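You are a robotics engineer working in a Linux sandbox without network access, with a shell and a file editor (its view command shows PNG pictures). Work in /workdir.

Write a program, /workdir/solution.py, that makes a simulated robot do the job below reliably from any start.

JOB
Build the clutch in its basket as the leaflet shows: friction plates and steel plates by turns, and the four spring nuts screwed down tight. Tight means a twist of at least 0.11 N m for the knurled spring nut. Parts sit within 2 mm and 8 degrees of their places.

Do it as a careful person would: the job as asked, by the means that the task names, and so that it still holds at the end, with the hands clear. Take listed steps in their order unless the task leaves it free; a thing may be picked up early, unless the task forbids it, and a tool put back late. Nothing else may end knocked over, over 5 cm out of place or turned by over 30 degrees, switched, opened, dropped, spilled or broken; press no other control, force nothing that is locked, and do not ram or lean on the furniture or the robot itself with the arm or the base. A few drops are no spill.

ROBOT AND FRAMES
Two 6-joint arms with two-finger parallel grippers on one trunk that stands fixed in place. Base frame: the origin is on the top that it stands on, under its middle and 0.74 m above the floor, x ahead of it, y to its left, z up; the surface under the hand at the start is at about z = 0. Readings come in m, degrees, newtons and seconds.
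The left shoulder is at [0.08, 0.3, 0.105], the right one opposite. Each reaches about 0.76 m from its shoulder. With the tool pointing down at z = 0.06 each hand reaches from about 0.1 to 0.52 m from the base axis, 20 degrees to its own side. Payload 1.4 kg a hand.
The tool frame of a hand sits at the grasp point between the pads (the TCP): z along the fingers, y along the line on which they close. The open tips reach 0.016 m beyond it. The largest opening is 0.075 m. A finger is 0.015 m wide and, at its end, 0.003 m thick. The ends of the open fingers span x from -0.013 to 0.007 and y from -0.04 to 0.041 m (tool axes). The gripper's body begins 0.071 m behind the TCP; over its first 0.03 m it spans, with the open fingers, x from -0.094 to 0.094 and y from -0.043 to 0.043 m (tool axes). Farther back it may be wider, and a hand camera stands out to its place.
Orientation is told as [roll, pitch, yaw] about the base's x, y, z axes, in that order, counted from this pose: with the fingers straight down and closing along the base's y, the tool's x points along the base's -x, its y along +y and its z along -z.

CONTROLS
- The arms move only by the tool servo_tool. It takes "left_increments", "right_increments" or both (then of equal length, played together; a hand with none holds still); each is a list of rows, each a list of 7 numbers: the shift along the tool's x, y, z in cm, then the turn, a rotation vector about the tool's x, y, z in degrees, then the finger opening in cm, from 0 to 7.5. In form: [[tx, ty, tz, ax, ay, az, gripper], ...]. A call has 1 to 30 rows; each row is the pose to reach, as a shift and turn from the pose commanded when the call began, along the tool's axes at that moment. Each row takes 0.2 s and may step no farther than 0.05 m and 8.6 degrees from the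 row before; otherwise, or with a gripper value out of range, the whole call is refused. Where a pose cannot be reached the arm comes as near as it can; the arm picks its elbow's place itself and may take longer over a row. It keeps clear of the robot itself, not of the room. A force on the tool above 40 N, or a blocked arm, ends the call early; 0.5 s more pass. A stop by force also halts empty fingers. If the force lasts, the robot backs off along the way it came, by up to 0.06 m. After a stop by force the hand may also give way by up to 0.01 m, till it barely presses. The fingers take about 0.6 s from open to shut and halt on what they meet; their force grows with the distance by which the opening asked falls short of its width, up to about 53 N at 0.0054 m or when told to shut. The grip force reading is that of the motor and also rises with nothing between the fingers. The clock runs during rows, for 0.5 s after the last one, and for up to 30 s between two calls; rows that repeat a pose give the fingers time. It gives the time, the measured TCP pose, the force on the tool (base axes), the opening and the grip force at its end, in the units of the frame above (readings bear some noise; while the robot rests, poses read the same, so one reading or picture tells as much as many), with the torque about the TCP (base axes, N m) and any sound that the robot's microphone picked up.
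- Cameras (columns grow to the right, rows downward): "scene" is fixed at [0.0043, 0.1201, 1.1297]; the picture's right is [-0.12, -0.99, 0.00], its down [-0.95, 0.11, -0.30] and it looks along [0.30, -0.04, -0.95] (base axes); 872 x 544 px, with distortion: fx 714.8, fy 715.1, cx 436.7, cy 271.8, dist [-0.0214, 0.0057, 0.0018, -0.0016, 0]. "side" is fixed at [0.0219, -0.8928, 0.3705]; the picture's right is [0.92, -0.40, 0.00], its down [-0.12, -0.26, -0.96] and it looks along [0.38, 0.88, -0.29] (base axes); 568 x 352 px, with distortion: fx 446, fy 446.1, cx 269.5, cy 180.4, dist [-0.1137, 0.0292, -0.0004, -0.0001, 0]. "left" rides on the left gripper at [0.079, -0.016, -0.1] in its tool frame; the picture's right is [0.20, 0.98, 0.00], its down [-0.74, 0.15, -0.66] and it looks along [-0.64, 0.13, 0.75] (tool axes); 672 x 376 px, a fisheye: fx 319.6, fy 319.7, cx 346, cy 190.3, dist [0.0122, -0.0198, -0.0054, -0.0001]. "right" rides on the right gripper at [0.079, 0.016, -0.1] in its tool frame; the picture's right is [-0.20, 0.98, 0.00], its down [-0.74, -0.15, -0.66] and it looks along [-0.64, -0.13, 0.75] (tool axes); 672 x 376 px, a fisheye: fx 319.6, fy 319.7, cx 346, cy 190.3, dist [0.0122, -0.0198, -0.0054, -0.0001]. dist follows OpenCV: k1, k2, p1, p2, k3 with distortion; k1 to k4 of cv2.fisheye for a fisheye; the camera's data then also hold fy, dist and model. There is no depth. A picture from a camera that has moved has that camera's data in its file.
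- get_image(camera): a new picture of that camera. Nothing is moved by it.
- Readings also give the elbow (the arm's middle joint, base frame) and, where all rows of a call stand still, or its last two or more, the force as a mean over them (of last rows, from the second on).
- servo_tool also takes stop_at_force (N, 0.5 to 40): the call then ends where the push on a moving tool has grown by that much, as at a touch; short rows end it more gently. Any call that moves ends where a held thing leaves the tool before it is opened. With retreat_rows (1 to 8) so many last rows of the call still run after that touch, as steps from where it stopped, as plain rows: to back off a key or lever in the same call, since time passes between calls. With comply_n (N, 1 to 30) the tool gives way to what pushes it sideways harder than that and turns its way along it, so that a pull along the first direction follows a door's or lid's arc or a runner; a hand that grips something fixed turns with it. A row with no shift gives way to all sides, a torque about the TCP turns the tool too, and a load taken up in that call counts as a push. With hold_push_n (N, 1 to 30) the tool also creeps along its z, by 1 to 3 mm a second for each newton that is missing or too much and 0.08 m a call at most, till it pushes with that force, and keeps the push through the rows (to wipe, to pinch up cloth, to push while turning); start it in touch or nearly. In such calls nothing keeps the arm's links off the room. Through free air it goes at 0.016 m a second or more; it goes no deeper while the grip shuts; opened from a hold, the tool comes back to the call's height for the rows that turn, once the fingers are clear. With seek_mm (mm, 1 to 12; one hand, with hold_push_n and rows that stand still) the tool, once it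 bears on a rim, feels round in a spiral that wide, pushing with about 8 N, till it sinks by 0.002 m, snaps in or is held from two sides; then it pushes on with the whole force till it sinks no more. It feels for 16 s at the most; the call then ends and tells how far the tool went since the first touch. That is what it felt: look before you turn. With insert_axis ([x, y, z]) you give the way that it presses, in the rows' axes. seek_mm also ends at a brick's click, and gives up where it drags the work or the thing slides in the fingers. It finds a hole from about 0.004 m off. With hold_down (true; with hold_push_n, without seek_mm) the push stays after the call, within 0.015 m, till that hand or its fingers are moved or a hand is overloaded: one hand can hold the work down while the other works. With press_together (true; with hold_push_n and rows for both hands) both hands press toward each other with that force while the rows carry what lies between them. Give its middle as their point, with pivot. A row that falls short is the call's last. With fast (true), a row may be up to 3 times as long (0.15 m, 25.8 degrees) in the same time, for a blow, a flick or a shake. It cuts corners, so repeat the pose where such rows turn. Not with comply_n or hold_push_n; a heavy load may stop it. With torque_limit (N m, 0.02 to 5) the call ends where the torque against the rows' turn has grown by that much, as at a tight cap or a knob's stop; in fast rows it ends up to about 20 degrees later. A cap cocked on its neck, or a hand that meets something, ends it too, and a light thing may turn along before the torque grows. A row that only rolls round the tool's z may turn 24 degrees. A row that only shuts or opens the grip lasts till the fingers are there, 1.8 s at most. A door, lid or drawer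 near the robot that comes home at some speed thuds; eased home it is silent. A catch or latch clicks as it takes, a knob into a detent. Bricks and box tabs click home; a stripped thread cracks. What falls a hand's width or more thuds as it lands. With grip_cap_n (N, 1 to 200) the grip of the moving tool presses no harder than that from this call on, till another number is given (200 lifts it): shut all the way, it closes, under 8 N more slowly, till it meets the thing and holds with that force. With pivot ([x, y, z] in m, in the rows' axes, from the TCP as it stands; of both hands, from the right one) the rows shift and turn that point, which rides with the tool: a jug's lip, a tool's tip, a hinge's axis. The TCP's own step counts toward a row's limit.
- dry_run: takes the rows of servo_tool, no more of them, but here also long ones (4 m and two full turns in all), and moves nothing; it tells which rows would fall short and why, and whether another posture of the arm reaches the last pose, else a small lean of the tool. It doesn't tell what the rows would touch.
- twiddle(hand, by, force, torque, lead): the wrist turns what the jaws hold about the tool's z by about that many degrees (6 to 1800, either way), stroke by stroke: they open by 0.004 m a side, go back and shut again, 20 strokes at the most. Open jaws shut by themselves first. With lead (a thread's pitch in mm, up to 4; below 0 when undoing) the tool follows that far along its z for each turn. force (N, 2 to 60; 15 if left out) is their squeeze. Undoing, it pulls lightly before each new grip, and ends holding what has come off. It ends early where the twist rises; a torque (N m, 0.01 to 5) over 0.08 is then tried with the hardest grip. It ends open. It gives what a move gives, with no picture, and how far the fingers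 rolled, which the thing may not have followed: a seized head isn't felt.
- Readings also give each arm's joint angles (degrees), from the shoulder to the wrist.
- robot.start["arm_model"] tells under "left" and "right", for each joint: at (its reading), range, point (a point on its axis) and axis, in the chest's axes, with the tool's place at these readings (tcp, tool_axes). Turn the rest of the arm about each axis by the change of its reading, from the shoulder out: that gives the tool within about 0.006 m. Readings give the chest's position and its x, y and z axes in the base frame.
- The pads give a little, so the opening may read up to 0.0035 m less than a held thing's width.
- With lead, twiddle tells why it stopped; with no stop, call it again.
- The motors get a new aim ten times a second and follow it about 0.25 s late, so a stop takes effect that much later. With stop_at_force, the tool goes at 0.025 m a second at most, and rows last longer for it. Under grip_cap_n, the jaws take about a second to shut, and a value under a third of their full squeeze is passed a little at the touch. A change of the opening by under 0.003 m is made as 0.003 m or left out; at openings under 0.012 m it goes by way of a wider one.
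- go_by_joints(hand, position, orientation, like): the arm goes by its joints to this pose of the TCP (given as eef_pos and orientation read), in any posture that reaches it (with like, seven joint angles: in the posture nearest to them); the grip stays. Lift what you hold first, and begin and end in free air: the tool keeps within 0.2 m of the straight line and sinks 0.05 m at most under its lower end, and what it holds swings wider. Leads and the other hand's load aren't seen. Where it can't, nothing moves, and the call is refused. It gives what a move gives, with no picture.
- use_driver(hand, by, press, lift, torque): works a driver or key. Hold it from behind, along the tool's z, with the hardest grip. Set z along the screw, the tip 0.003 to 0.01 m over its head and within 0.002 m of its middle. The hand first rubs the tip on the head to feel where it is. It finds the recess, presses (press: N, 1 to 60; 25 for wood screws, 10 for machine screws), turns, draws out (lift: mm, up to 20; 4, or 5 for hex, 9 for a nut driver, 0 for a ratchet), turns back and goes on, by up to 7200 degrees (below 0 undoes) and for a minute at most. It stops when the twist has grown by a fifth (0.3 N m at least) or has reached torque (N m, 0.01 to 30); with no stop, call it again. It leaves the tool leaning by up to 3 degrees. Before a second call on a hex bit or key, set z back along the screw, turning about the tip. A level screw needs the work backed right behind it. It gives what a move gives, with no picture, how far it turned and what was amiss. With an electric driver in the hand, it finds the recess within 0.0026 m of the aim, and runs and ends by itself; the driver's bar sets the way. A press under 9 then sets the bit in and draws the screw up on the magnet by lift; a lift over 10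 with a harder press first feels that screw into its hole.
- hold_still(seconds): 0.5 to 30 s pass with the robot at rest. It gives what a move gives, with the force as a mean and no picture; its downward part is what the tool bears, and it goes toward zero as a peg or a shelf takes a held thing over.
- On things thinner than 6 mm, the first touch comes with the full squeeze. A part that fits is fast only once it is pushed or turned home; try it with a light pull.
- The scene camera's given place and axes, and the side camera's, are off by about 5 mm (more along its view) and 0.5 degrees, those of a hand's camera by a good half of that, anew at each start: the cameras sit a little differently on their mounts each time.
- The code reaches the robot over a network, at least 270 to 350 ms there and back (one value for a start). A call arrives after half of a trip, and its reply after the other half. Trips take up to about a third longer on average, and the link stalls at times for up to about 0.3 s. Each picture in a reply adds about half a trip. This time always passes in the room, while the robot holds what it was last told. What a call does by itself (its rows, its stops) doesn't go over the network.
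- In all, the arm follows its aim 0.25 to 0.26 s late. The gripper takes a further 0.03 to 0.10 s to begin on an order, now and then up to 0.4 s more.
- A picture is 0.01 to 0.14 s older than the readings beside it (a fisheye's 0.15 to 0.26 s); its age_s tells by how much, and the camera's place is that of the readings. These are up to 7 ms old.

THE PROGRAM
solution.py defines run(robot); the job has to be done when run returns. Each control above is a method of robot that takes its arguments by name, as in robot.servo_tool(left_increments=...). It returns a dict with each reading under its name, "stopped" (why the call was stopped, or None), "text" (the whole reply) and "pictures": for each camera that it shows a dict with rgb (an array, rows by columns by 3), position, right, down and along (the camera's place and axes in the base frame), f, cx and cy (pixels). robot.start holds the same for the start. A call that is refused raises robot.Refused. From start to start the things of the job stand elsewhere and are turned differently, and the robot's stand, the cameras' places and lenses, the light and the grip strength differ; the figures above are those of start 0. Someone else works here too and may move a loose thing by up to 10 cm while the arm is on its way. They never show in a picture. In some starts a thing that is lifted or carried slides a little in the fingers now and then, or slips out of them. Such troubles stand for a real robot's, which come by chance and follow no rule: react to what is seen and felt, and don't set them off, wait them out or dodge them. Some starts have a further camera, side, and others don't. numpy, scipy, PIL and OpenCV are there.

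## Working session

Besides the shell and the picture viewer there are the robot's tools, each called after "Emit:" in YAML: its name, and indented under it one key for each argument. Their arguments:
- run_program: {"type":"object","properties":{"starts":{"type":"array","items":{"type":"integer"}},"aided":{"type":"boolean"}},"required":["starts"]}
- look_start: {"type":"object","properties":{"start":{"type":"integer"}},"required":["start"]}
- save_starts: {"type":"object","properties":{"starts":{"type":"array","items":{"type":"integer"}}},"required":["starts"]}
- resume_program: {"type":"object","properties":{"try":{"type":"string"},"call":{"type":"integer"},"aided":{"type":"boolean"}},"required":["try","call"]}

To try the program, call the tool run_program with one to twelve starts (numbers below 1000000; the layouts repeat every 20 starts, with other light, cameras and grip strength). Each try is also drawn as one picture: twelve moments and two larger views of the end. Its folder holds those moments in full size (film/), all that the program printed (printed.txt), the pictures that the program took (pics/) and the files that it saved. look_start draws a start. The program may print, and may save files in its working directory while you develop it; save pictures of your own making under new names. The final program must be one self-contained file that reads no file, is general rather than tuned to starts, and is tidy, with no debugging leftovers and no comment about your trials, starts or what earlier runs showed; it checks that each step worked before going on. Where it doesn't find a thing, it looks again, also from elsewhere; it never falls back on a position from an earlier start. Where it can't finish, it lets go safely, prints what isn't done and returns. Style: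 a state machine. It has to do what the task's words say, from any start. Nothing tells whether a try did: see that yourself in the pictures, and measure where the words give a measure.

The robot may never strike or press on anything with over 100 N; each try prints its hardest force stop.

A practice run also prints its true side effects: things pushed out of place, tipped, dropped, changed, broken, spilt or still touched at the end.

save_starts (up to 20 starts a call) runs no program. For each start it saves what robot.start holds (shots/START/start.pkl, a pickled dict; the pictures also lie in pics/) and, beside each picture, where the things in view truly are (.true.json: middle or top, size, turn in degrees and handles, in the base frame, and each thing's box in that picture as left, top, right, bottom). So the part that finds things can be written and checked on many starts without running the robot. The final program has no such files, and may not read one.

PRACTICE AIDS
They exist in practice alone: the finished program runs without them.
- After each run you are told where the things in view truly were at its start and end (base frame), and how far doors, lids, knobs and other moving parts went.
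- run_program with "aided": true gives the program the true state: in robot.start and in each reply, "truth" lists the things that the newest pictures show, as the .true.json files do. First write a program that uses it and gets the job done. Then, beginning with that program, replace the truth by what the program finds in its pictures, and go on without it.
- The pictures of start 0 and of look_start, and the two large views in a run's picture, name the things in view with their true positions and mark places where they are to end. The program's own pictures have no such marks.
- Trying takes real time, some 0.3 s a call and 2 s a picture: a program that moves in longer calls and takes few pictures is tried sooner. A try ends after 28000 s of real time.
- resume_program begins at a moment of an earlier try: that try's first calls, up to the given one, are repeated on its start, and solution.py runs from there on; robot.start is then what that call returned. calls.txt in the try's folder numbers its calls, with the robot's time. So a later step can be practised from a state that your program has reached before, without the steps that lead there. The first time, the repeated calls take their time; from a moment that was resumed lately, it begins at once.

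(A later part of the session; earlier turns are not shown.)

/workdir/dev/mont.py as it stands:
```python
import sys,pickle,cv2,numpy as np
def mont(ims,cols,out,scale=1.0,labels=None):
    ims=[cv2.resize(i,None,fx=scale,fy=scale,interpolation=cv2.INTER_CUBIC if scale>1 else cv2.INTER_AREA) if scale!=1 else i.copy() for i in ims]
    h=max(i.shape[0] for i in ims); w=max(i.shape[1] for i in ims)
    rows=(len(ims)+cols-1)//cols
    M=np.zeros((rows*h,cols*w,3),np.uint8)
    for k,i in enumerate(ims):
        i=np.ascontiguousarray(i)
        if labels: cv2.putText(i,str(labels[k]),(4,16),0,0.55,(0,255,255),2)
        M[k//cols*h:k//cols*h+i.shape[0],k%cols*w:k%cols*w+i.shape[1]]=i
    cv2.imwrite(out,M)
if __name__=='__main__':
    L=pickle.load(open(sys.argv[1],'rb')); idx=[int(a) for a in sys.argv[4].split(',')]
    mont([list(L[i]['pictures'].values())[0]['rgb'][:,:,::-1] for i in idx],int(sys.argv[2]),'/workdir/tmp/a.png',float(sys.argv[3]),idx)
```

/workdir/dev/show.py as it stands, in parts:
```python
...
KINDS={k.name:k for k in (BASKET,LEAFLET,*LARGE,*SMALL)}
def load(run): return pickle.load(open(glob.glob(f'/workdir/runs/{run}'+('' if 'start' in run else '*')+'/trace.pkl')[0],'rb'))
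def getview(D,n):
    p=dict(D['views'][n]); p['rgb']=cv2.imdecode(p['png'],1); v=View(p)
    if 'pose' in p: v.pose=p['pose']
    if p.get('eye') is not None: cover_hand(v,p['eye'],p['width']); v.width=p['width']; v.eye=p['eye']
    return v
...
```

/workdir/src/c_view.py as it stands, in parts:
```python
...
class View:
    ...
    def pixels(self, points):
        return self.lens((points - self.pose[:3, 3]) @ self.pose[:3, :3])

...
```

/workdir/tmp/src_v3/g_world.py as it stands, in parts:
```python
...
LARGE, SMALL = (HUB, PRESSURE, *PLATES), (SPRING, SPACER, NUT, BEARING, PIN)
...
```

```bash
cd /workdir; awk '/choose nut #17/{f=1} f' runs/027_start43/trace.txt | grep -v "basket\|arrive" | cut -c1-150 | head -90
```

```text
1168 t2333 choose nut #17
1168 t2333 inspect 
    v198 nut 0.00 at [ 308.1 -138.9   14. ] tilt 0
    v198 nut 0.63 at [ 307.6 -136.6   10.2] tilt 89
    v198 nut 0.63 at [ 349.5 -161.3   15.2] tilt 2
1176 t2348 plan 
    right ASIDE cost 2.1 at [ 307.6 -136.6    9.8] tilt 90 lean 30/36 goal z 10 gap 6 held [ 0. -0. 10.] 1s
1180 t2348 pick 
    v200 nut 0.62 n86 d [ 0.7 -1.7  0.4] [ 0.1 -0.9 -0. ]
    width 18.9 held [-0.6 -0.   8.6]
1188 t2368 study_load 
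    v201 nut 0.53 n51 d [-0.5 -1.4  0.8] [-0.4 -0.1  0. ]
    v201 nut 0.50 n51 d [-0.3 -0.4  0.4] [-0.4  0.3  0. ]
    width 18.9 held [0.2 0.4 7.2]
1189 t2368 set_aside 
1201 t2397 inspect 
    v202 nut 0.00 at [182.2  -3.2  10. ] tilt 0
    v202 nut 0.68 at [180.4  -0.2   6.5] tilt 1
1209 t2408 plan 
    right final cost 0.5 at [180.4  -0.2   6. ] tilt 0 lean 0/0 goal z 107 gap 6 held [-0. -0. 12.] 2s
1213 t2408 pick 
    v204 nut 0.63 n88 d [-2.2  0.4  0.2] [-0.1 -0.2  0. ]
    width 18.1 held [ 0.4 -0.  12.2]
1223 t2432 study_load 
    v205 nut 0.72 n46 d [-0.4  0.   0.4] [ 0.  -0.1 -0. ]
    v205 nut 0.71 n46 d [-0.2  0.   0.2] [ 0.  -0.2  0. ]
    width 18.1 held [ 0.8  0.1 11.8]
1224 t2432 align 
    v206 nut 0.75 n46 d [-0.3  0.2 -0.5] [-0.2  0.2 -0. ]
    v206 nut 0.75 n46 d [-0.2  0.1 -0.3] [-0.2  0.3  0. ]
    v207 nut 0.74 n46 d [-0.1  0.1 -0.2] [-0.1  0.3  0. ]
    v207 nut 0.74 n46 d [-0.1  0.1 -0.2] [-0.1  0.3  0. ]
    width 18.1 held [ 0.6  0.  12. ]
1233 t2451 lower 
    drop 6.0
1233 t2451 catch_thread 
    DUE v208 nut 0.65 n47 [ 0.4 -0.2  1.7] [ 0.2  0.3 -0. ] twist -0.2
1237 t2463 release 
1239 t2468 reach_nut 
1243 t2476 screw 
    DUE v209 nut 0.67 n84 [ 0.2 -0.3 -1.5] [0.6 0.1 0. ] twist -0.1
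    turned 150 stops 0 sweep 150
1251 t2500 screw 
    DUE v210 nut 0.58 n83 [ 0.2 -0.2 -1.7] [ 0.2  0.3 -0. ] twist -1.0
    turned 300 stops 0 sweep 150
1259 t2522 screw 
    DUE v211 nut 0.63 n83 [-0.1 -0.1 -1.8] [ 0.2 -0.2  0. ] twist -1.0
    turned 450 stops 0 sweep 150
1267 t2546 screw 
    DUE v212 nut 0.62 n76 [-0.1 -0.1 -1.8] [0.2 0.1 0. ] twist -1.0
    turned 600 stops 0 sweep 150
1275 t2569 screw 
    DUE v213 nut 0.66 n84 [-0.  -0.1 -1.9] [0.2 0.3 0. ] twist -0.6
    turned 750 stops 0 sweep 150
1283 t2594 screw 
    DUE v214 nut 0.63 n81 [ 0.1 -0.2 -2.1] [0.4 0.1 0. ] twist 0.0
    turned 900 stops 0 sweep 150
1291 t2616 screw 
    DUE v215 nut 0.60 n81 [-0.1 -0.1 -2. ] [0.2 0.2 0. ] twist -0.1
    turned 1050 stops 0 sweep 150
1299 t2639 screw 
    DUE v216 nut 0.60 n78 [-0.7  0.1 -1.6] [-0.1 -0.2  0. ] twist -1.8
    turned 1200 stops 0 sweep 150
1307 t2662 screw 
    DUE v217 nut 0.57 n80 [-0.7  0.2 -1.8] [-0.1 -0.3  0. ] twist -1.8
    turned 1350 stops 0 sweep 150
1315 t2685 screw 
    DUE v218 nut 0.63 n71 [-0.5  0.1 -1.7] [-0.2 -0.6 -0. ] twist -1.7
    turned 1500 stops 0 sweep 150
1323 t2709 screw 
    DUE v219 nut 0.60 n82 [-0.3 -0.  -2. ] [ 0.2  0.1 -0. ] twist -0.4
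    turned 1650 stops 0 sweep 150
1331 t2733 screw 
    DUE v220 nut 0.61 n81 [-0.3 -0.1 -2.1] [ 0.2  0.2 -0. ] twist -0.4
    turned 1800 stops 0 sweep 150
1339 t2757 screw 
    DUE v221 nut 0.58 n78 [-0.4 -0.  -1.8] [0.1 0.1 0. ] twist -0.7
    turned 1950 stops 0 sweep 150
1347 t2780 screw 
    DUE v222 nut 0.60 n82 [-0.4 -0.  -1.9] [ 0. -0.  0.] twist -0.7
    turned 2100 stops 0 sweep 150
1355 t2803 screw 
    DUE v223 nut 0.60 n76 [-0.4  0.1 -1.8] [-0.1 -0.1  0. ] twist -1.3
    turned 2250 stops 0 sweep 150
1363 t2826 screw 
    DUE v224 nut 0.59 n77 [-0.6  0.1 -2. ] [0.1 0.  0. ] twist -0.8
    turned 2400 stops 0 sweep 150
1371 t2849 screw 
    DUE v225 nut 0.64 n83 [-0.6  0.1 -1.8] [0.2 0.1 0. ] twist -1.1
    turned 2550 stops 0 sweep 150
```

```bash
cd /workdir; cat dev/show.py; awk '/choose nut #18/{f=1} f' runs/027_start37/trace.txt | grep -v "basket\|arrive" | cut -c1-150 | tail -n +60 | head -70
```

```text
"""show.py RUN views [cols] [scale] [full|raw]: pictures with the fits drawn in"""
import sys,glob,pickle; sys.path[:0]=['/workdir/src','/workdir/dev']
from l_job import *
from mont import mont
np.set_printoptions(suppress=True,linewidth=200,precision=2)
KINDS={k.name:k for k in (BASKET,LEAFLET,*LARGE,*SMALL)}
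def load(run): return pickle.load(open(glob.glob(f'/workdir/runs/{run}'+('' if 'start' in run else '*')+'/trace.pkl')[0],'rb'))
def getview(D,n):
    p=dict(D['views'][n]); p['rgb']=cv2.imdecode(p['png'],1); v=View(p)
    if 'pose' in p: v.pose=p['pose']
    if p.get('eye') is not None: cover_hand(v,p['eye'],p['width']); v.width=p['width']; v.eye=p['eye']
    return v
def render(D,n,scale=2,mode='',items=None):
    v=getview(D,n); im=cv2.resize((255*(v.rgb[:,:,::-1]/255.)**.7).astype(np.uint8),None,fx=scale,fy=scale,interpolation=cv2.INTER_CUBIC)
    F=[(KINDS[f[1]].shape,f[2],[(KINDS[a].shape,T) for a,T in f[5] if a in KINDS]) for f in D['fits'] if f[0]==n] if items is None else items
    for (sh,T,oth),col in zip(F if 'raw' not in mode else [],[(0,0,255),(0,255,0),(255,255,0),(255,0,255),(0,255,255)]*9):
        for p in (v.pixels(carry(T,v.outline(sh,T,oth)[0]))+.5)*scale-.5: cv2.circle(im,(int(round(p[0])),int(round(p[1]))),1 if scale>=2 else 0,col,-1)
    if 'full' not in mode and v.fisheye:
        box=(260,60,440,240) if 'tight' in mode else (190,10,510,290); im=im[int(box[1]*scale):int(box[3]*scale),int(box[0]*scale):int(box[2]*scale)]
    return im
if __name__=='__main__':
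    ims=[];lab=[]
    for spec in sys.argv[1].split('+'):
        run,idx=spec.split(':'); D=load(run)
        for n in map(int,idx.split(',')): ims.append(render(D,n,float(sys.argv[3]) if len(sys.argv)>3 else 2,' '.join(sys.argv[4:]))); lab.append('%d %s'%(n,D['views'][n]['state']))
    mont(ims,int(sys.argv[2]) if len(sys.argv)>2 else 3,'/workdir/tmp/a.png',labels=lab)
1191 t2474 screw 
    DUE v192 nut 0.61 n83 [-0.1 -0.1  0.6] [0.2 0.  0. ] twist -0.5
    turned 1800 stops 0 sweep 150
1199 t2497 screw 
    DUE v193 nut 0.63 n78 [-0.1 -0.   0.2] [ 0.2 -0.2  0. ] twist -0.4
    turned 1950 stops 0 sweep 150
1213 t2535 screw 
    DUE v194 nut 0.65 n83 [-0.1 -0.1 -0.3] [ 0.3 -0.2  0. ] twist -0.4
    [1218 servo_tool] stopped in row 18 (right hand): the torque grew by the amount asked; the commanded pose is now the measured one | None
    turned 2050 stops 1 sweep 150
1221 t2556 screw 
    DUE v195 nut 0.59 n72 [-0.1 -0.1 -0.2] [-0.3 -0.2 -0. ] twist 1.2
    [1226 servo_tool] stopped in row 3 (right hand): the torque grew by the amount asked; the commanded pose is now the measured one | None
    turned 2050 stops 2 sweep 150
1229 t2570 check 
    DUE v196 nut 0.69 n79 [-0.4  0.   5.9] [-0.1 -0.9 -0. ] twist 1.7
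1234 t2575 reach_nut 
1236 t2580 screw 
    DUE v197 nut 0.59 n84 [ 0.  -0.2 -0.3] [ 0.9 -0.4  0. ] twist 0.9
    [1241 servo_tool] stopped in row 3 (right hand): the torque grew by the amount asked; the commanded pose is now the measured one | None
    turned 5 stops 1 sweep 150
1244 t2594 screw 
    DUE v198 nut 0.59 n84 [-0.1 -0.1 -0.5] [-0.  -0.1  0. ] twist -0.9
    [1249 servo_tool] stopped in row 3 (right hand): the torque grew by the amount asked; the commanded pose is now the measured one | None
    turned 5 stops 2 sweep 150
1252 t2608 check 
    DUE v199 nut 0.65 n79 [-0.3  0.1  5.2] [-0.1 -1.  -0. ] twist 1.0
1256 t2612 reach_nut 
1258 t2616 screw 
    DUE v200 nut 0.59 n83 [-0.  -0.2 -0.3] [ 1.  -0.6 -0. ] twist 0.2
    [1263 servo_tool] stopped in row 3 (right hand): the torque grew by the amount asked; the commanded pose is now the measured one | None
    turned 0 stops 1 sweep 150
1266 t2630 screw 
    DUE v201 nut 0.63 n78 [ 0.  -0.1 -0.3] [-0.6 -0.2 -0. ] twist 0.7
    [1271 servo_tool] stopped in row 3 (right hand): the torque grew by the amount asked; the commanded pose is now the measured one | None
    turned 5 stops 2 sweep 150
1274 t2644 check 
    DUE v202 nut 0.62 n77 [-0.4 -0.3  4.4] [-0.2 -0.8 -0. ] twist -0.9
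1278 t2648 reach_nut 
1280 t2652 screw 
    DUE v203 nut 0.59 n84 [ 0.  -0.3 -0.5] [ 1.  -0.3  0. ] twist -1.3
    [1285 servo_tool] stopped in row 3 (right hand): the torque grew by the amount asked; the commanded pose is now the measured one | None
    turned 0 stops 1 sweep 150
1288 t2667 screw 
    DUE v204 nut 0.57 n81 [ 0.1 -0.2 -0.1] [ 0.  -0.3 -0. ] twist 0.9
    [1293 servo_tool] stopped in row 3 (right hand): the torque grew by the amount asked; the commanded pose is now the measured one | None
    turned 5 stops 2 sweep 150
1296 t2681 check 
    DUE v205 nut 0.58 n77 [-0.4 -0.3  3.8] [ 0.2 -0.8  0. ] twist -1.5
1300 t2684 reach_nut 
1302 t2689 screw 
    DUE v206 nut 0.62 n83 [ 0.1 -0.4 -0.5] [ 0.8 -0.6  0. ] twist -1.5
    [1307 servo_tool] stopped in row 3 (right hand): the torque grew by the amount asked; the commanded pose is now the measured one | None
    turned 0 stops 1 sweep 150
1310 t2703 screw 
    DUE v207 nut 0.63 n83 [ 0.  -0.2 -0. ] [ 0.1 -0.2  0. ] twist 0.5
    [1315 servo_tool] stopped in row 3 (right hand): the torque grew by the amount asked; the commanded pose is now the measured one | None
    turned 5 stops 2 sweep 150
1318 t2717 check 
    DUE v208 nut 0.63 n79 [-0.4 -0.3  4.4] [ 0.3 -0.8  0. ] twist -1.2
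1322 t2721 reach_nut 
1324 t2725 screw 
    DUE v209 nut 0.54 n83 [ 0.2 -0.3 -0.2] [ 0.8 -0.7  0. ] twist -1.5
    [1329 servo_tool] stopped in row 3 (right hand): the torque grew by the amount asked; the commanded pose is now the measured one | None
    turned 0 stops 1 sweep 150
1332 t2739 screw 
    DUE v210 nut 0.65 n77 [ 0.1 -0.1 -0. ] [-0.3 -0.4 -0. ] twist 0.4
    [1339 servo_tool] stopped in row 4 (right hand): the torque grew by the amount asked; the commanded pose is now the measured one | None
    turned 5 stops 2 sweep 150
1342 t2758 check 
```

```bash
cd /workdir; cat > tmp/c1.py <<'E'
import sys; sys.path[:0]=['/workdir/dev']
from show import *
# crops around the fitted part: spec RUN:v,v
ims=[];lab=[]
sc=float(sys.argv[3]) if len(sys.argv)>3 else 5; h=int(sys.argv[4]) if len(sys.argv)>4 else 32
for spec in sys.argv[1].split('+'):
    run,idx=spec.split(':'); D=load(run)
    for n in map(int,idx.split(',')):
        v=getview(D,n); F=[f for f in D['fits'] if f[0]==n and KINDS[f[1]] in SMALL]
        f=max(F,key=lambda f:(f[3]>0.3, -F.index(f))); c=v.pixels(f[2][:3,3]).round().astype(int)
        im=cv2.copyMakeBorder(v.rgb[:,:,::-1],h,h,h,h,cv2.BORDER_CONSTANT)[c[1]:c[1]+2*h,c[0]:c[0]+2*h]
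        ims.append(cv2.resize((255*(im/255.)**.7).astype(np.uint8),None,fx=sc,fy=sc,interpolation=cv2.INTER_CUBIC)); lab.append('%s %d %s'%(run[-2:],n,D['views'][n]['state']))
mont(ims,int(sys.argv[2]),'/workdir/tmp/a.png',labels=lab)
E
python3 tmp/c1.py 027_start43:198,199,200,201,202,203,204,205,209,212+027_start37:174,175,176,177,181,194 4 5
```

```text
Traceback (most recent call last):
  File "/workdir/tmp/c1.py", line 10, in <module>
    f=max(F,key=lambda f:(f[3]>0.3, -F.index(f))); c=v.pixels(f[2][:3,3]).round().astype(int)
  File "/workdir/tmp/c1.py", line 10, in <lambda>
    f=max(F,key=lambda f:(f[3]>0.3, -F.index(f))); c=v.pixels(f[2][:3,3]).round().astype(int)
                                     ~~~~~~~^^^
ValueError: The truth value of an array with more than one element is ambiguous. Use a.any() or a.all()
```

View /workdir/tmp/a.png

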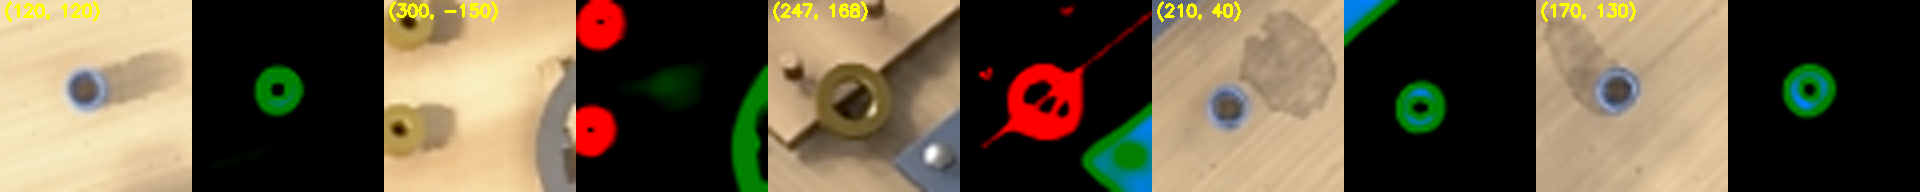

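```bash
cd /workdir; sed -i 's/f=max(F,key=lambda f:(f\[3\]>0.3, -F.index(f)))/f=next((f for f in F if f[3]>0.3),F[0])/' tmp/c1.py; python3 tmp/c1.py 027_start43:198,199,200,201,202,203,204,205,209,212+027_start37:174,175,176,177,181,194 4 5
```

```text
(no output)
```

View /workdir/tmp/a.png

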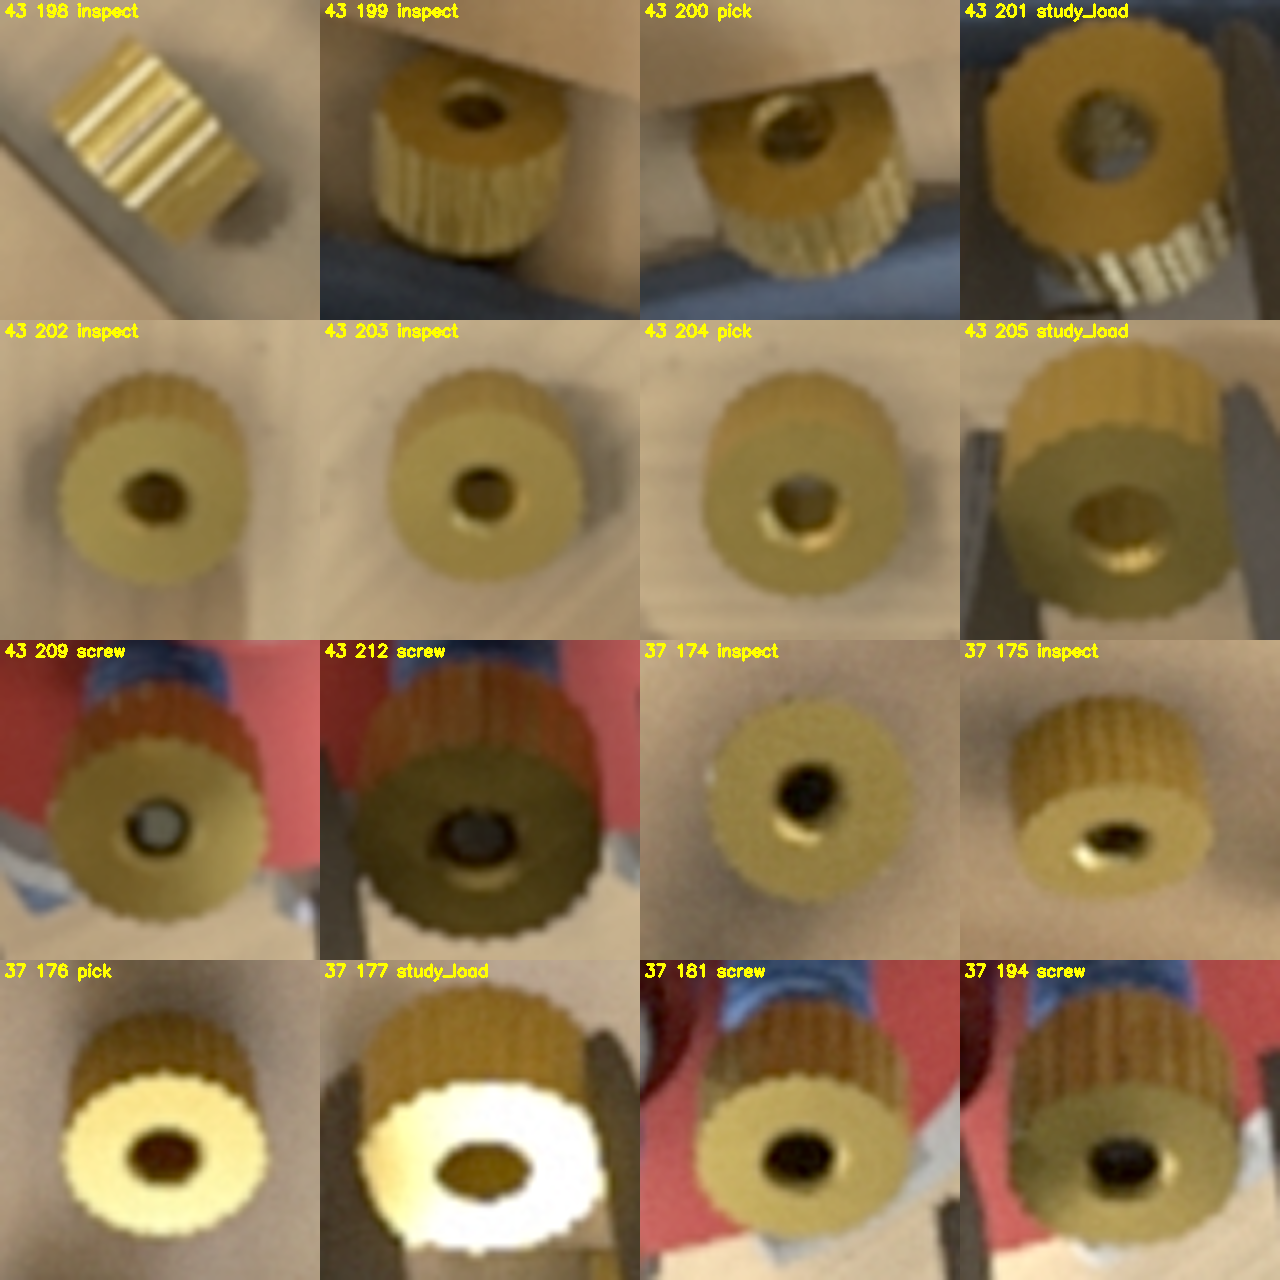

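```bash
cd /workdir; ls runs/027_start43 runs/027_start43/film | head -40; for r in runs/0*; do if grep -q "catch_thread" $r/trace.txt 2>/dev/null; then echo "== $r"; awk '/choose nut/{print $0} /final cost|ASIDE/{last=$0} /catch_thread/{c=1} /DUE/{if(c){print last; print $0; c=0}}' $r/trace.txt | grep -v choose | cut -c1-120 | paste - - | awk '{print}' | sed 's/  */ /g' | cut -c1-210; fi; done | grep -B1 -A0 "tilt [89]\|^==\|z 107" | head -90
```

```text
runs/027_start43:
calls.txt
film
film.png
moves.txt
pics
printed.txt
solution.py
trace.pkl
trace.txt

runs/027_start43/film:
00_0s.png
01_98s.png
02_332s.png
03_598s.png
04_846s.png
05_1315s.png
06_1540s.png
07_1893s.png
08_2241s.png
09_2733s.png
10_3725s.png
11_4104s.png
== runs/021_start0
 left final cost 0.5 at [ 292.3 -100.3 15. ] tilt 0 lean 0/0 goal z 107 gap 6 held [-0. -0. 12.] 1s	 DUE v150 nut 0.72 n47 [-0. 0.1 6.1] [-0.2 -0. 0. ] twist 3.4
 left final cost 0.7 at [351.5 -81.3 15. ] tilt 0 lean 10/10 goal z 107 gap 6 held [ 2. -0. 12.] 2s	 DUE v174 nut 0.67 n46 [0. 0.2 5.5] [-0.3 0.3 -0. ] twist 3.7
 left final cost 0.7 at [ 91.2 -94.4 6. ] tilt 0 lean 10/10 goal z 107 gap 6 held [ 2. -0. 12.] 1s	 DUE v204 nut 0.74 n49 [-0.1 0. 5.9] [ 0.2 -0.3 0. ] twist 4.0
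 left final cost 0.9 at [396. -80.8 15. ] tilt 0 lean 0/0 goal z 107 gap 6 held [-0. -0. 12.] 1s	 DUE v228 nut 0.60 n47 [0.1 0.3 6.8] [-0.4 0.1 -0. ] twist 2.7
== runs/027_start34
 left final cost 0.4 at [ 268.7 -134.7 15. ] tilt 0 lean 0/0 goal z 107 gap 6 held [-0. -0. 12.] 2s	 DUE v146 nut 0.65 n45 [-0.1 -0.1 6.2] [-0.1 -0.3 0. ] twist 0.7
 right final cost 0.4 at [210.2 -90.2 6. ] tilt 0 lean 0/0 goal z 107 gap 6 held [-0. -0. 12.] 2s	 DUE v171 nut 0.64 n46 [-0.2 0.1 5.4] [-0. -0.2 0. ] twist -1.3
 right final cost 0.5 at [ 321.1 -149.5 15. ] tilt 0 lean 0/0 goal z 107 gap 6 held [-0. -0. 12.] 1s	 DUE v195 nut 0.61 n46 [ 0. -0.1 5.3] [ 0.4 -0. 0. ] twist -0.9
 left final cost 1.3 at [ 55.2 -87.9 6. ] tilt 0 lean 10/10 goal z 107 gap 6 held [-2. -0. 12.] 5s	 DUE v226 nut 0.70 n50 [0. 0.1 6. ] [-0. -0.5 0. ] twist -2.3
== runs/027_start37
 left final cost 0.4 at [176.9 68.3 6. ] tilt 0 lean 0/0 goal z 107 gap 6 held [-0. -0. 12.] 2s	 DUE v156 nut 0.67 n45 [ 0. -0.1 5.2] [-0.1 0.1 -0. ] twist 5.1
 right final cost 0.7 at [ 353.9 -118.3 15. ] tilt 0 lean 10/10 goal z 107 gap 6 held [ 2. -0. 12.] 2s	 DUE v180 nut 0.48 n47 [-0.1 0. 7. ] [-0.1 -0.8 0. ] twist 1.4
== runs/027_start38
 left final cost 0.4 at [149.6 -27.6 6. ] tilt 0 lean 0/0 goal z 107 gap 6 held [-0. -0. 12.] 2s	 DUE v144 nut 0.60 n46 [ 0.2 -0.2 4.3] [ 0. 0.2 -0. ] twist 0.9
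 left final cost 0.4 at [295.9 -60.2 15. ] tilt 0 lean 0/0 goal z 107 gap 6 held [-0. -0. 12.] 3s	 DUE v168 nut 0.62 n45 [0.1 0.2 5.5] [-0.6 -0. -0. ] twist 0.3
 left final cost 0.4 at [344.4 -62.5 15. ] tilt 0 lean 0/0 goal z 107 gap 6 held [-0. -0. 12.] 2s	 DUE v192 nut 0.70 n46 [-0. 0.1 6.3] [-0.1 0.2 -0. ] twist -0.8
 left final cost 1.0 at [402.6 -88.1 15. ] tilt 0 lean 10/10 goal z 107 gap 6 held [-2. -0. 12.] 3s	 DUE v216 nut 0.58 n50 [0.1 0.1 7.1] [-0.1 -0.4 -0. ] twist -1.9
== runs/027_start39
 left final cost 0.4 at [130.3 -58.7 6. ] tilt 0 lean 0/0 goal z 107 gap 6 held [-0. -0. 12.] 2s	 DUE v155 nut 0.73 n48 [ 0.1 -0. 5.3] [-0.1 0.3 -0. ] twist 1.2
 left final cost 0.4 at [273.5 -91.7 15. ] tilt 0 lean 0/0 goal z 107 gap 6 held [-0. -0. 12.] 2s	 DUE v180 nut 0.77 n46 [0.1 0.2 6.2] [-0.2 0. -0. ] twist 0.1
 left final cost 0.5 at [251.9 -44. 6. ] tilt 0 lean 0/0 goal z 107 gap 6 held [-2. -0. 12.] 3s	 DUE v205 nut 0.71 n45 [ 0.1 -0. 6.2] [-0.1 0.2 -0. ] twist -0.6
 left final cost 0.4 at [324.8 -43.5 6. ] tilt 0 lean 0/0 goal z 107 gap 6 held [-0. -0. 12.] 2s	 DUE v230 nut 0.69 n47 [ 0.1 -0.3 5.7] [ 0.3 0.3 -0. ] twist -2.2
== runs/027_start43
 right final cost 0.5 at [180.4 -0.2 6. ] tilt 0 lean 0/0 goal z 107 gap 6 held [-0. -0. 12.] 2s	 DUE v208 nut 0.65 n47 [ 0.4 -0.2 1.7] [ 0.2 0.3 -0. ] twist -0.2
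== runs/027_start48
 left final cost 0.4 at [ 318.3 -106.9 15. ] tilt 0 lean 0/0 goal z 107 gap 6 held [-0. -0. 12.] 2s	 DUE v156 nut 0.68 n49 [-0.1 -0.2 7.3] [ 0.2 -0.8 0. ] twist 1.1
 left final cost 0.4 at [ 318.3 -106.9 15. ] tilt 0 lean 0/0 goal z 107 gap 6 held [-0. -0. 12.] 2s	 DUE v162 nut 0.76 n49 [-0. 0. 7.5] [-0.1 -0.3 0. ] twist 0.9
 left final cost 0.4 at [ 318.3 -106.9 15. ] tilt 0 lean 0/0 goal z 107 gap 6 held [-0. -0. 12.] 2s	 DUE v167 nut 0.70 n50 [0.1 0.1 8. ] [-0.1 -0.1 0. ] twist 1.2
 left final cost 0.4 at [286.4 -50. 6. ] tilt 0 lean 0/0 goal z 107 gap 6 held [-0. -0. 12.] 2s	 DUE v176 nut 0.70 n48 [-0.1 -0.1 6.9] [-0. -0.8 -0. ] twist 1.1
 left final cost 0.5 at [ 318.8 -107.3 15. ] tilt 0 lean 0/0 goal z 107 gap 6 held [-0. -0. 12.] 2s	 DUE v206 nut 0.55 n48 [-0.1 0.3 6.4] [-0.1 -0.6 0. ] twist -0.3
 left final cost 0.7 at [196. -32.8 6. ] tilt 0 lean 10/10 goal z 107 gap 6 held [ 2. -0. 12.] 4s	 DUE v231 nut 0.67 n48 [0. 0. 5.7] [-0.2 0.2 -0. ] twist -1.3
 left final cost 0.7 at [356.2 -92.4 15. ] tilt 0 lean 0/0 goal z 107 gap 6 held [-0. -0. 12.] 2s	 DUE v256 nut 0.66 n48 [-0.1 -0.1 6. ] [ 0.2 -0.6 0. ] twist -2.8
== runs/027_start49
 left final cost 0.4 at [164.7 -25.9 6. ] tilt 0 lean 0/0 goal z 107 gap 6 held [-0. -0. 12.] 2s	 DUE v158 nut 0.71 n48 [ 0.1 -0.1 5.9] [ 0. 0.2 -0. ] twist -0.0
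 left final cost 0.4 at [279.2 -98.3 15. ] tilt 0 lean 0/0 goal z 107 gap 6 held [-0. -0. 12.] 2s	 DUE v184 nut 0.63 n45 [-0. 0.1 5.6] [-0.4 -0.3 -0. ] twist -1.6
 right final cost 0.7 at [ 335.9 -128.7 15. ] tilt 0 lean 10/10 goal z 107 gap 6 held [ 2. -0. 12.] 1s	 DUE v208 nut 0.47 n47 [-0.1 0.2 6.3] [-0.3 -0.9 0. ] twist -1.1
 left final cost 0.4 at [358.7 -51.5 6. ] tilt 0 lean 0/0 goal z 107 gap 6 held [-0. -0. 12.] 1s	 DUE v234 nut 0.64 n46 [0.1 0.4 5.9] [-0.7 0.4 0. ] twist -3.1
```

```bash
cd /workdir; python3 - <<'E'
import json,glob
for s in (3,13,17,0):
    f=glob.glob(f'shots/{s}/pics/*scene*.true.json')+glob.glob(f'shots/{s}/pics/*right*.true.json')
    for g in f:
        d=json.load(open(g))
        L=d if isinstance(d,list) else d.get('things',d)
        for t in L:
            if 'nut' in json.dumps(t): print(s,g[-20:],json.dumps(t)[:260])
E
```

```text
(no output)
```

```bash
cd /workdir; ls shots/3 shots/3/pics; python3 - <<'E'
import json,glob
for s in (3,13,17):
    for g in glob.glob(f'shots/{s}/**/*.true.json',recursive=True):
        d=json.load(open(g)); 
        print(s,g[-22:],str(d)[:300] if 'scene' in g else '')
        L=d if isinstance(d,list) else [v for v in d.values() if isinstance(v,list)][0]
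        for t in L:
            if 'nut' in json.dumps(t): print('    ',json.dumps(t)[:260])
E
grep -n "catch_thread\|release" runs/027_start43/moves.txt | head -60 | tail -14 | cut -c1-260;  grep "catch_thread" runs/027_start37/moves.txt | cut -c1-260
```

```text
shots/3:
pics
start.pkl

shots/3/pics:
000_left.json
000_left.png
000_left.true.json
000_right.json
000_right.png
000_right.true.json
000_scene.json
000_scene.png
000_scene.true.json
000_side.json
000_side.png
000_side.true.json
3 ics/000_side.true.json 
3 cs/000_scene.true.json {'time_s': 0.0, 'things': [{'name': 'clutch basket', 'centre': [0.324, -0.036, 0.035], 'size': [0.15, 0.15, 0.07], 'yaw': -90.0, 'tilt': 0, 'foot_top_z': [0.0, 0.07], 'box': [400, 200, 497, 297]}, {'name': 'hub spacer', 'centre': [0.643, 0.227, 0.004], 'size': [0.032, 0.032, 0.008], 'yaw': -5.0, 'ti
3 cs/000_right.true.json 
3 ics/000_left.true.json 
13 ics/000_side.true.json 
13 cs/000_scene.true.json {'time_s': 0.0, 'things': [{'name': 'clutch basket', 'centre': [0.324, 0.012, 0.035], 'size': [0.15, 0.15, 0.07], 'yaw': -91.0, 'tilt': 0, 'foot_top_z': [0.0, 0.07], 'box': [378, 205, 475, 300]}, {'name': 'hub spacer', 'centre': [0.476, 0.125, 0.012], 'size': [0.032, 0.032, 0.008], 'yaw': -148.0, 't
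13 cs/000_right.true.json 
13 ics/000_left.true.json 
17 ics/000_side.true.json 
17 cs/000_scene.true.json {'time_s': 0.0, 'things': [{'name': 'clutch basket', 'centre': [0.31, 0.06, 0.035], 'size': [0.15, 0.15, 0.07], 'yaw': -90.0, 'tilt': 0, 'foot_top_z': [0.0, 0.07], 'box': [400, 214, 510, 321]}, {'name': 'hub spacer', 'centre': [0.616, 0.347, 0.004], 'size': [0.032, 0.032, 0.008], 'yaw': -36.0, 'tilt
17 cs/000_right.true.json 
17 ics/000_left.true.json 
594:1062 t2132.0 release servo r r6 g2.00 [303.5 -58.9  89.7] [-0.5, -8.3, 43.5] w 19.6 ff 0 F [-2.0, -1.0, 0.1] M [-0.05, -0.04, -0.04]  LAG [ 1.7  1.1 -0.3] q [-0.   0.3 -0.3 -0.2  0.   0.3] sag [-0.1 -0.2 -0.3  0.2 -0.2  0.3]
595:1063 t2134.3 release servo r r7 g2.00 [300.8 -62.5 111.5] [-0.5, -7.8, 43.5] w 19.6 ff 0 F [0.5, -0.7, -2.5] M [0.03, -0.06, 0.0]  LAG [2.1 0.1 7. ] q [-0.2 -0.7 -0.7  0.3 -0.   0.3] sag [-0.1  0.2 -0.2  0.1 -0.   0.1]
596:1064 t2136.5 release servo r r7 g2.00 [301.2 -61.9 132.8] [-0.6, -8.2, 43.5] w 19.6 ff 0 F [-0.7, -0.8, -2.2] M [0.04, -0.01, 0.04]  LAG [ 1.1 -0.7  5.7] q [-0.2 -0.5 -0.7  0.5  0.1  0.3] sag [-0.1  0.2 -0.2  0.1 -0.   0.1]
619:1108 t2220.8 release servo l r6 g2.00 [347.1 -42.7  94. ] [-0.4, -22.0, -46.2] w 19.6 ff 0 F [1.4, -1.8, 0.3] M [-0.06, 0.02, -0.02]  LAG [-0.3  2.2 -3. ] q [ 0.  -0.   0.7 -0.3  0.3 -0.2] sag [ 0.1 -0.4  0.4 -0.5  0.   0. ]
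620:1109 t2223.0 release servo l r7 g2.00 [339.9 -36.5 114.5] [-0.4, -22.0, -46.0] w 19.6 ff 0 F [1.1, -0.7, -0.6] M [-0.05, -0.04, -0.03]  LAG [-0.6 -0.6  7.4] q [-0.2 -0.7 -0.5  0.4  0.2  0.2] sag [-0.1  0.   0.1 -0.2  0.1  0.2]
621:1110 t2225.1 release servo l r6 g2.00 [341.1 -36.  127.1] [-0.3, -22.2, -46.2] w 19.6 ff 0 F [-1.3, 2.5, -2.3] M [-0.07, -0.01, 0.03]  LAG [-0.1 -0.   0.2] q [ 0.1  0.2 -0.3  0.3 -0.3 -0. ] sag [-0.1  0.   0.1 -0.2  0.1  0.2]
647:1158 t2316.1 release servo r r6 g2.00 [344.9 -16.6  89.7] [-0.9, -9.2, 27.9] w 19.6 ff 0 F [-0.2, -0.7, 0.2] M [0.01, 0.0, 0.02]  LAG [2.3 0.2 4.2] q [-0.  -0.6 -0.1 -0.3 -0.5  0.1] sag [-0.2  0.2 -0.5  0.1 -0.2 -0.1]
648:1159 t2318.3 release servo r r7 g2.00 [341.1 -19.7 112.3] [-1.1, -8.7, 27.7] w 19.6 ff 0 F [0.4, 0.3, -1.6] M [0.02, -0.02, 0.03]  LAG [0.7 1.3 7.8] q [ 0.1 -0.8 -0.6  0.1 -0.  -0.1] sag [-0.1  0.1 -0.3  0.2 -0.  -0.1]
649:1160 t2320.5 release servo r r7 g2.00 [340.9 -20.  133.3] [-0.9, -9.2, 27.7] w 19.6 ff 0 F [-3.5, -4.1, -2.8] M [0.0, -0.01, 0.01]  LAG [1.5 0.5 0. ] q [-0.1  0.8 -1.3  0.8  0.2  0.4] sag [-0.1  0.1 -0.3  0.2 -0.  -0.1]
688:1234 t2455.2 catch_thread servo r r11 g0.00 [306.7 -16.4 118.2] [0.7, 0.8, 163.8] w 18.1 ff 60 F [2.0, 2.5, 1.4] M [-0.04, 0.0, 0.04]  LAG [ 0.8 -1.6  2.4] q [-0.1 -0.8  0.7 -0.5 -0.3 -0. ] sag [-0.3 -0.1  0.2 -0.3 -0.1  0. ]
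689:1236 t2461.2 catch_thread servo r r21 g0.00 [307.5 -16.2 119.1] [-1.1, 0.4, 58.7] w 18.1 ff 59 F [-1.3, 0.1, -0.4] M [0.01, 0.06, 0.03]  LAG [ 3.6 -1.5 -1.5] q [-0.4  0.3 -0.2 -0.1 -0.5 -0.1] sag [-0.3 -0.1  0.2 -0.3 -0.1  0. ]
690:1237 t2462.9 catch_thread servo r r4 g0.00 [306.2 -15.3 116.9] [-1.2, -0.7, 58.8] w 18.1 ff 60 F [2.2, 1.2, 0.8] M [0.03, 0.01, -0.01]  LAG [ 2.4 -1.2  5.9] q [-0.3 -0.9 -0.1 -0.1 -0.1  0.5] sag [-0.3 -0.1  0.2 -0.3 -0.1  0. ]
691:1238 t2464.9 release servo r r6 g2.36 [306.8 -15.5 117.9] [-1.2, -0.8, 59.1] w 23.3 ff 0 F [1.6, 2.8, 1.1] M [0.0, -0.01, -0.02]  LAG [ 1.8 -1.   4.9] q [-0.2 -0.8  0.1 -0.2 -0.1  0.2] sag [-0.3 -0.1  0.2 -0.3 -0.1  0. ]
692:1239 t2467.5 release servo r r9 g2.36 [305.3 -17.5 141.1] [-1.6, -5.7, 59.1] w 23.3 ff 0 F [2.1, 3.2, 1.0] M [0.01, -0.03, 0.02]  LAG [ 2.4 -0.7  4.8] q [-0.3 -0.6 -0.3 -0.1 -0.   0.2] sag [-0.2 -0.1 -0.1  0.2 -0.1  0.2]
912 t1698.1 catch_thread servo l r10 g0.00 [279.8  66.5 117.8] [0.7, -4.7, -99.1] w 18.5 ff 55 F [1.6, -1.9, 5.3] M [-0.1, 0.07, -0.02]  LAG [-0.3  0.3 -5.8] q [-0.1  0.4  0.8 -0.7  0.3  0.1] sag [-0.  -0.1  0.2 -0.2  0.  -0.2]
914 t1704.9 catch_thread servo l r15 g0.00 [280.8  67.6 120.5] [4.2, -1.2, -163.8] w 18.5 ff 55 F [1.9, -2.8, 2.3] M [-0.05, 0.09, 0.05]  LAG [-0.1  0.4  0.3] q [ 0.2 -0.5  0.5 -0.4 -0.3 -0.6] sag [-0.  -0.1  0.2 -0.2  0.  -0.2]
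915 t1706.5 catch_thread servo l r4 g0.00 [280.7  67.4 120.2] [4.1, -1.4, -163.9] w 18.5 ff 56 F [-1.7, 1.4, -1.0] M [-0.06, -0.03, 0.05]  LAG [-0.7 -1.8  0.6] q [-0.   0.2 -0.4  0.2 -0.5 -0.5] sag [-0.  -0.1  0.2 -0.2  0.  -0.2]
1086 t2172.6 catch_thread servo r r10 g0.00 [286.1  50.2 121.9] [-1.7, -10.5, 88.8] w 18.8 ff 55 F [0.8, 1.7, 4.2] M [0.12, 0.02, 0.05]  LAG [-0.4  0.8 -5.9] q [ 0.3  1.  -0.3  0.2 -0.4 -0.2] sag [ 0.1 -0.1 -0.3  0.1  0.1 -0.2]
1088 t2180.1 catch_thread servo r r23 g0.00 [291.2  47.5 121.1] [3.1, -8.7, -31.6] w 18.8 ff 55 F [1.3, 2.4, 0.5] M [-0.06, -0.04, 0.07]  LAG [ 0.3 -1.6  3.2] q [-0.1 -0.7  0.4 -0.  -0.2 -0.5] sag [ 0.1 -0.1 -0.3  0.1  0.1 -0.2]
1089 t2181.8 catch_thread servo r r4 g0.00 [290.8  47.9 121.1] [3.1, -8.6, -31.6] w 18.8 ff 55 F [0.9, 4.1, 1.5] M [-0.1, -0.03, 0.06]  LAG [-0.   0.8  4. ] q [ 0.  -0.3 -0.5  0.3  0.1 -0.3] sag [ 0.1 -0.1 -0.3  0.1  0.1 -0.2]
```

```bash
cd /workdir; grep -v "^    v\|arrive" runs/027_start36/trace.txt | cut -c1-170 | head -40; echo; grep -v "^    v\|arrive" runs/027_start43/trace.txt | cut -c1-200 | head -50
```

```text
0 t0 set_out 
9 t18 calibrate 
89 t148 choose spacer #1
89 t148 inspect 
    [95 dry] right hand would fall short: row 6, 7, 8, 9, 10, 11, 12, 13, 14, 15, 16, 17 (row 6: the arm would meet the robot's body;
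    [96 dry] right hand would fall short: row 8, 9, 10, 11, 12, 13, 14, 15, 16, 17 (row 8: the arm would meet the robot's body; short
    [101 dry] right hand would fall short: row 4, 5, 6, 7, 8, 9, 10, 11 (row 4: the arm would meet the robot's body; short by 0.005 m 
    [102 dry] right hand would fall short: row 11, 12, 13, 14 (row 11: the arm would meet the other arm; short by 0.003 m and 5.0 degr
106 t182 plan 
    [107 dry] right hand would fall short: row 3, 4, 5, 6, 7, 8, 9, 10, 11, 12, 13, 14, 15, 16, 17 (row 3: the arm would meet the robo
  TROUBLE no way to grasp the spacer
107 t182 recover 
110 t200 survey 
115 t214 choose spacer #1
115 t214 inspect 
    [125 dry] right hand would fall short: row 5, 6, 7, 8, 9, 10 (row 5: the arm would meet the robot's body; short by 0.004 m and 4.0
    [126 dry] right hand would fall short: row 11, 12, 13, 14 (row 11: the arm would meet the other arm; short by 0.002 m and 3.0 degr
130 t242 plan 
  TROUBLE no way to grasp the spacer
130 t242 recover 
133 t256 survey 
138 t269 choose spacer #1
138 t269 inspect 
151 t296 plan 
  TROUBLE no way to grasp the spacer
151 t296 recover 
154 t309 survey 
158 t321 choose spacer #1
158 t321 inspect 
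    [168 dry] right hand would fall short: row 6, 7, 8, 9 (row 6: the arm would meet the robot's body; short by 0.005 m and 7.0 degree
    [169 dry] right hand would fall short: row 12, 13, 14 (row 12: the arm would meet the other arm; short by 0.006 m and 8.0 degrees;
173 t349 plan 
  TROUBLE no way to grasp the spacer
173 t349 recover 
176 t364 survey 
180 t375 choose spacer #1
180 t375 inspect 
    [191 dry] right hand would fall short: row 11, 12, 13, 14 (row 11: the arm would meet the other arm; short by 0.002 m and 3.0 degr
195 t403 plan 
  TROUBLE no way to grasp the spacer

0 t0 set_out 
9 t17 calibrate 
89 t142 choose spacer #1
89 t142 inspect 
98 t162 plan 
  TROUBLE no way to grasp the spacer
98 t162 recover 
101 t172 survey 
104 t179 choose spacer #1
104 t179 inspect 
113 t195 plan 
  TROUBLE no way to grasp the spacer
113 t195 recover 
116 t205 survey 
119 t212 choose spacer #1
119 t212 inspect 
128 t228 plan 
  TROUBLE no way to grasp the spacer
128 t228 recover 
131 t238 survey 
134 t246 choose spacer #1
134 t246 inspect 
143 t261 plan 
  TROUBLE no way to grasp the spacer
143 t261 recover 
146 t271 survey 
149 t278 choose spacer #1
149 t278 inspect 
158 t294 plan 
  TROUBLE no way to grasp the spacer
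158 t294 recover 
161 t304 survey 
164 t312 choose spacer #1
164 t312 inspect 
173 t327 plan 
  TROUBLE no way to grasp the spacer
173 t327 recover 
176 t337 survey 
179 t344 choose spacer #1
179 t344 inspect 
188 t359 plan 
  TROUBLE no way to grasp the spacer
188 t359 recover 
191 t371 survey 
194 t378 choose spacer #1
194 t378 inspect 
203 t394 plan 
  TROUBLE no way to grasp the spacer
203 t394 recover 
206 t404 survey 
```

View /workdir/runs/027_start36/film/00_0s.png

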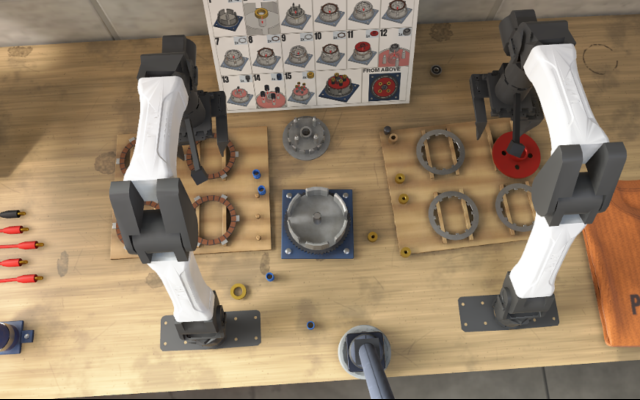

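```bash
cd /workdir; cat src/d_hand.py; cat tmp/t8.py | head -40; python3 - <<'E'
import pickle,numpy as np
s=pickle.load(open('/workdir/shots/0/start.pkl','rb'))
m=s['arm_model']['left']
for k in m: print(k,np.round(m[k],3).tolist())
E
```

```text
from c_view import *


# ---------------------------------------------------------------- the gripper, in the tool's frame

TIP = 15.5
FINGER = np.array([  # z, x of the far edge, thickness; the edge beside the camera is straight
    [TIP, -5.9, 2.5], [14.0, -7.3, 3.0], [-1.85, -22.5, 5.8], [-5.85, -26.3, 6.5], [-11.3, -30.6, 7.5],
    [-27.85, -43.7, 14.4], [-45.85, -60.0, 21.9], [-54.0, -70.0, 27.0], [-71.0, -90.0, 22.0]])
FINGER_BACK = 5.7


def finger_slice(z, width, side):
    """The corners of a finger's cross-section: inner back, outer back, outer far, inner far."""
    far, thick = (np.interp(-z, -FINGER[:, 0], FINGER[:, k]) for k in (1, 2))
    inner, outer = side * (width / 2 - 0.1 + (16 - z) * 0.041), side * (width / 2 + thick)
    return np.array([[FINGER_BACK, inner, z], [FINGER_BACK, outer, z], [far, outer, z], [far, inner, z]])


def finger_outline(width, eye_y):
    s = Shape()
    for side in (1, -1):
        slices = [finger_slice(z, width, side) for z in FINGER[:7, 0]]
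        for a, b in zip(slices, slices[1:]):
            s.line(a[1], b[1], 2 + int(a[0, 2] - b[0, 2]) // 3)
        s.line(slices[0][0] + side * 0.5 * Y, slices[0][1] - side * Y, 4)
        if width / 2 - side * eye_y > 7:
            for a, b in ((slices[0][0], slices[0][3]), (slices[0][3], slices[3][3]), (slices[3][3], slices[5][3])):
                s.line(a, b, 8)
        elif width / 2 - side * eye_y < -3:
            s.line(slices[0][0], slices[5][0], 12)
    return s


def cover_hand(view, eye, width):
    """Takes the gripper and the lens's dark corners out of a hand camera's picture."""
    view.free[:] = 0
    cv2.circle(view.free, view.centre.astype(int), int(1.02 * view.focal[0]), 1, -1)
    for side in (1, -1):
        corners = [view.lens(carry(inv(eye), finger_slice(z, width, side))) for z in FINGER[:, 0]]
        for a, b in zip(corners, corners[1:]):
            view.cover(np.vstack([a, b]), 6)
    body = np.array([[x, y, z] for x in (-94, -40, 0) for y in np.linspace(-50, 50, 5) for z in (-63, -100)])
    view.cover(view.lens(carry(inv(eye), body)))


def hand_points(width):
    """Points on the fingers, and on the gripper's body, camera and wrist."""
    fingers = []
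    for side in (1, -1):
        for z in (TIP, 11, 5, -2, -8, -14, -20, -30, -45, -60):
            a, b, c, d = finger_slice(z, width, side)
            share = np.linspace(0, 1, 3 if z > 8 else 5 if z > -5 else 7)[:, None]
            fingers += [b + (c - b) * share, a + (d - a) * share[[0, 1, -1]]]
    body = [[x, y, -68] for x in (-94, -70, -45, -20, 5) for y in (-45, -22, 0, 22, 45)]
    body += [[x, y, z] for x, z in ((-94, -130), (-80, -200), (-44, -240), (5, -200)) for y in (-40, 0, 40)]
    body += [[x, y, z] for x, z in ((66, -90), (96, -86), (108, -115)) for y in (-36, 0, 36)]
    return np.vstack(fingers), np.array(body, float)
import sys,glob,json; sys.path[:0]=['/workdir/dev','/workdir/tmp']
from t7 import *
from ds import patch
ims=[];lab=[]
for run,which,pts in (('023_start25',0,[(120,120),(300,-150)]),('023_start24',0,[(247,168)]),('023_start33',18,[(210,40),(170,130)])):
    m,D,S=st.states(run); n,name,nb,get=[s for s in S if s[1]=='choose'][which]; a=get()
    j=max(j for j,v in enumerate(D['views']) if v['call']<=n and v.get('model')!='fisheye'); p=dict(D['views'][j]); p['rgb']=cv2.imdecode(p['png'],1)
    sc=Scene(p,a.correction,a.hands); built=[a.clutch.basket]+a.clutch.parts
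    for t in a.things:
        if (t in built or t.kind not in m.SMALL) and conv(t): sc.strike_thing(conv(t))
    print(run,[(k.name[:3],[tuple(map(int,t.at[:2])) for t in sc.small(k,k.count,a.clutch.basket.at,[])]) for k in SMALL])
    v=sc.view; rgb=v.rgb
    for q in pts:
        c=v.pixels(np.r_[q,14.]); v.rgb=rgb; ims.append(patch(v,c,24,4)); lab.append(str(q))
        v.rgb=(np.dstack([v.colour('brass'),v.colour('grey')*.5,v.colour('blue')])*255).astype(np.uint8); ims.append(patch(v,c,24,4,1)); lab.append('')
mont(ims,10,'/workdir/tmp/a.png',labels=lab)
at [0.47, 25.34, 0.0, 74.86, 80.8, 89.61, 0.47]
range [[-148.0, 173.0], [-88.0, 118.0], [0.0, 0.0], [2.0, 175.0], [-88.0, 88.0], [2.0, 178.0], [-118.0, 118.0]]
point [[0.06, 0.3, -0.041], [0.08, 0.3, 0.0], [0.08, 0.3, 0.0], [0.193, 0.299, 0.239], [0.445, 0.297, 0.254], [0.483, 0.297, 0.18], [0.443, 0.297, 0.145]]
axis [[0.0, 0.0, -1.0], [0.008, 1.0, 0.0], [0.0, 0.0, 0.0], [0.008, 1.0, 0.0], [0.008, 1.0, 0.0], [1.0, -0.008, -0.018], [0.018, 0.007, 1.0]]Traceback (most recent call last):
  File "<stdin>", line 4, in <module>
    return _wrapfunc(a, 'round', decimals=decimals, out=out)
    return _wrapit(obj, method, *args, **kwds)
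    result = getattr(arr, method)(*args, **kwds)
numpy._core._exceptions._UFuncOutputCastingError: Cannot cast ufunc 'multiply' output from dtype('float64') to dtype('bool') with casting rule 'same_kind'
```

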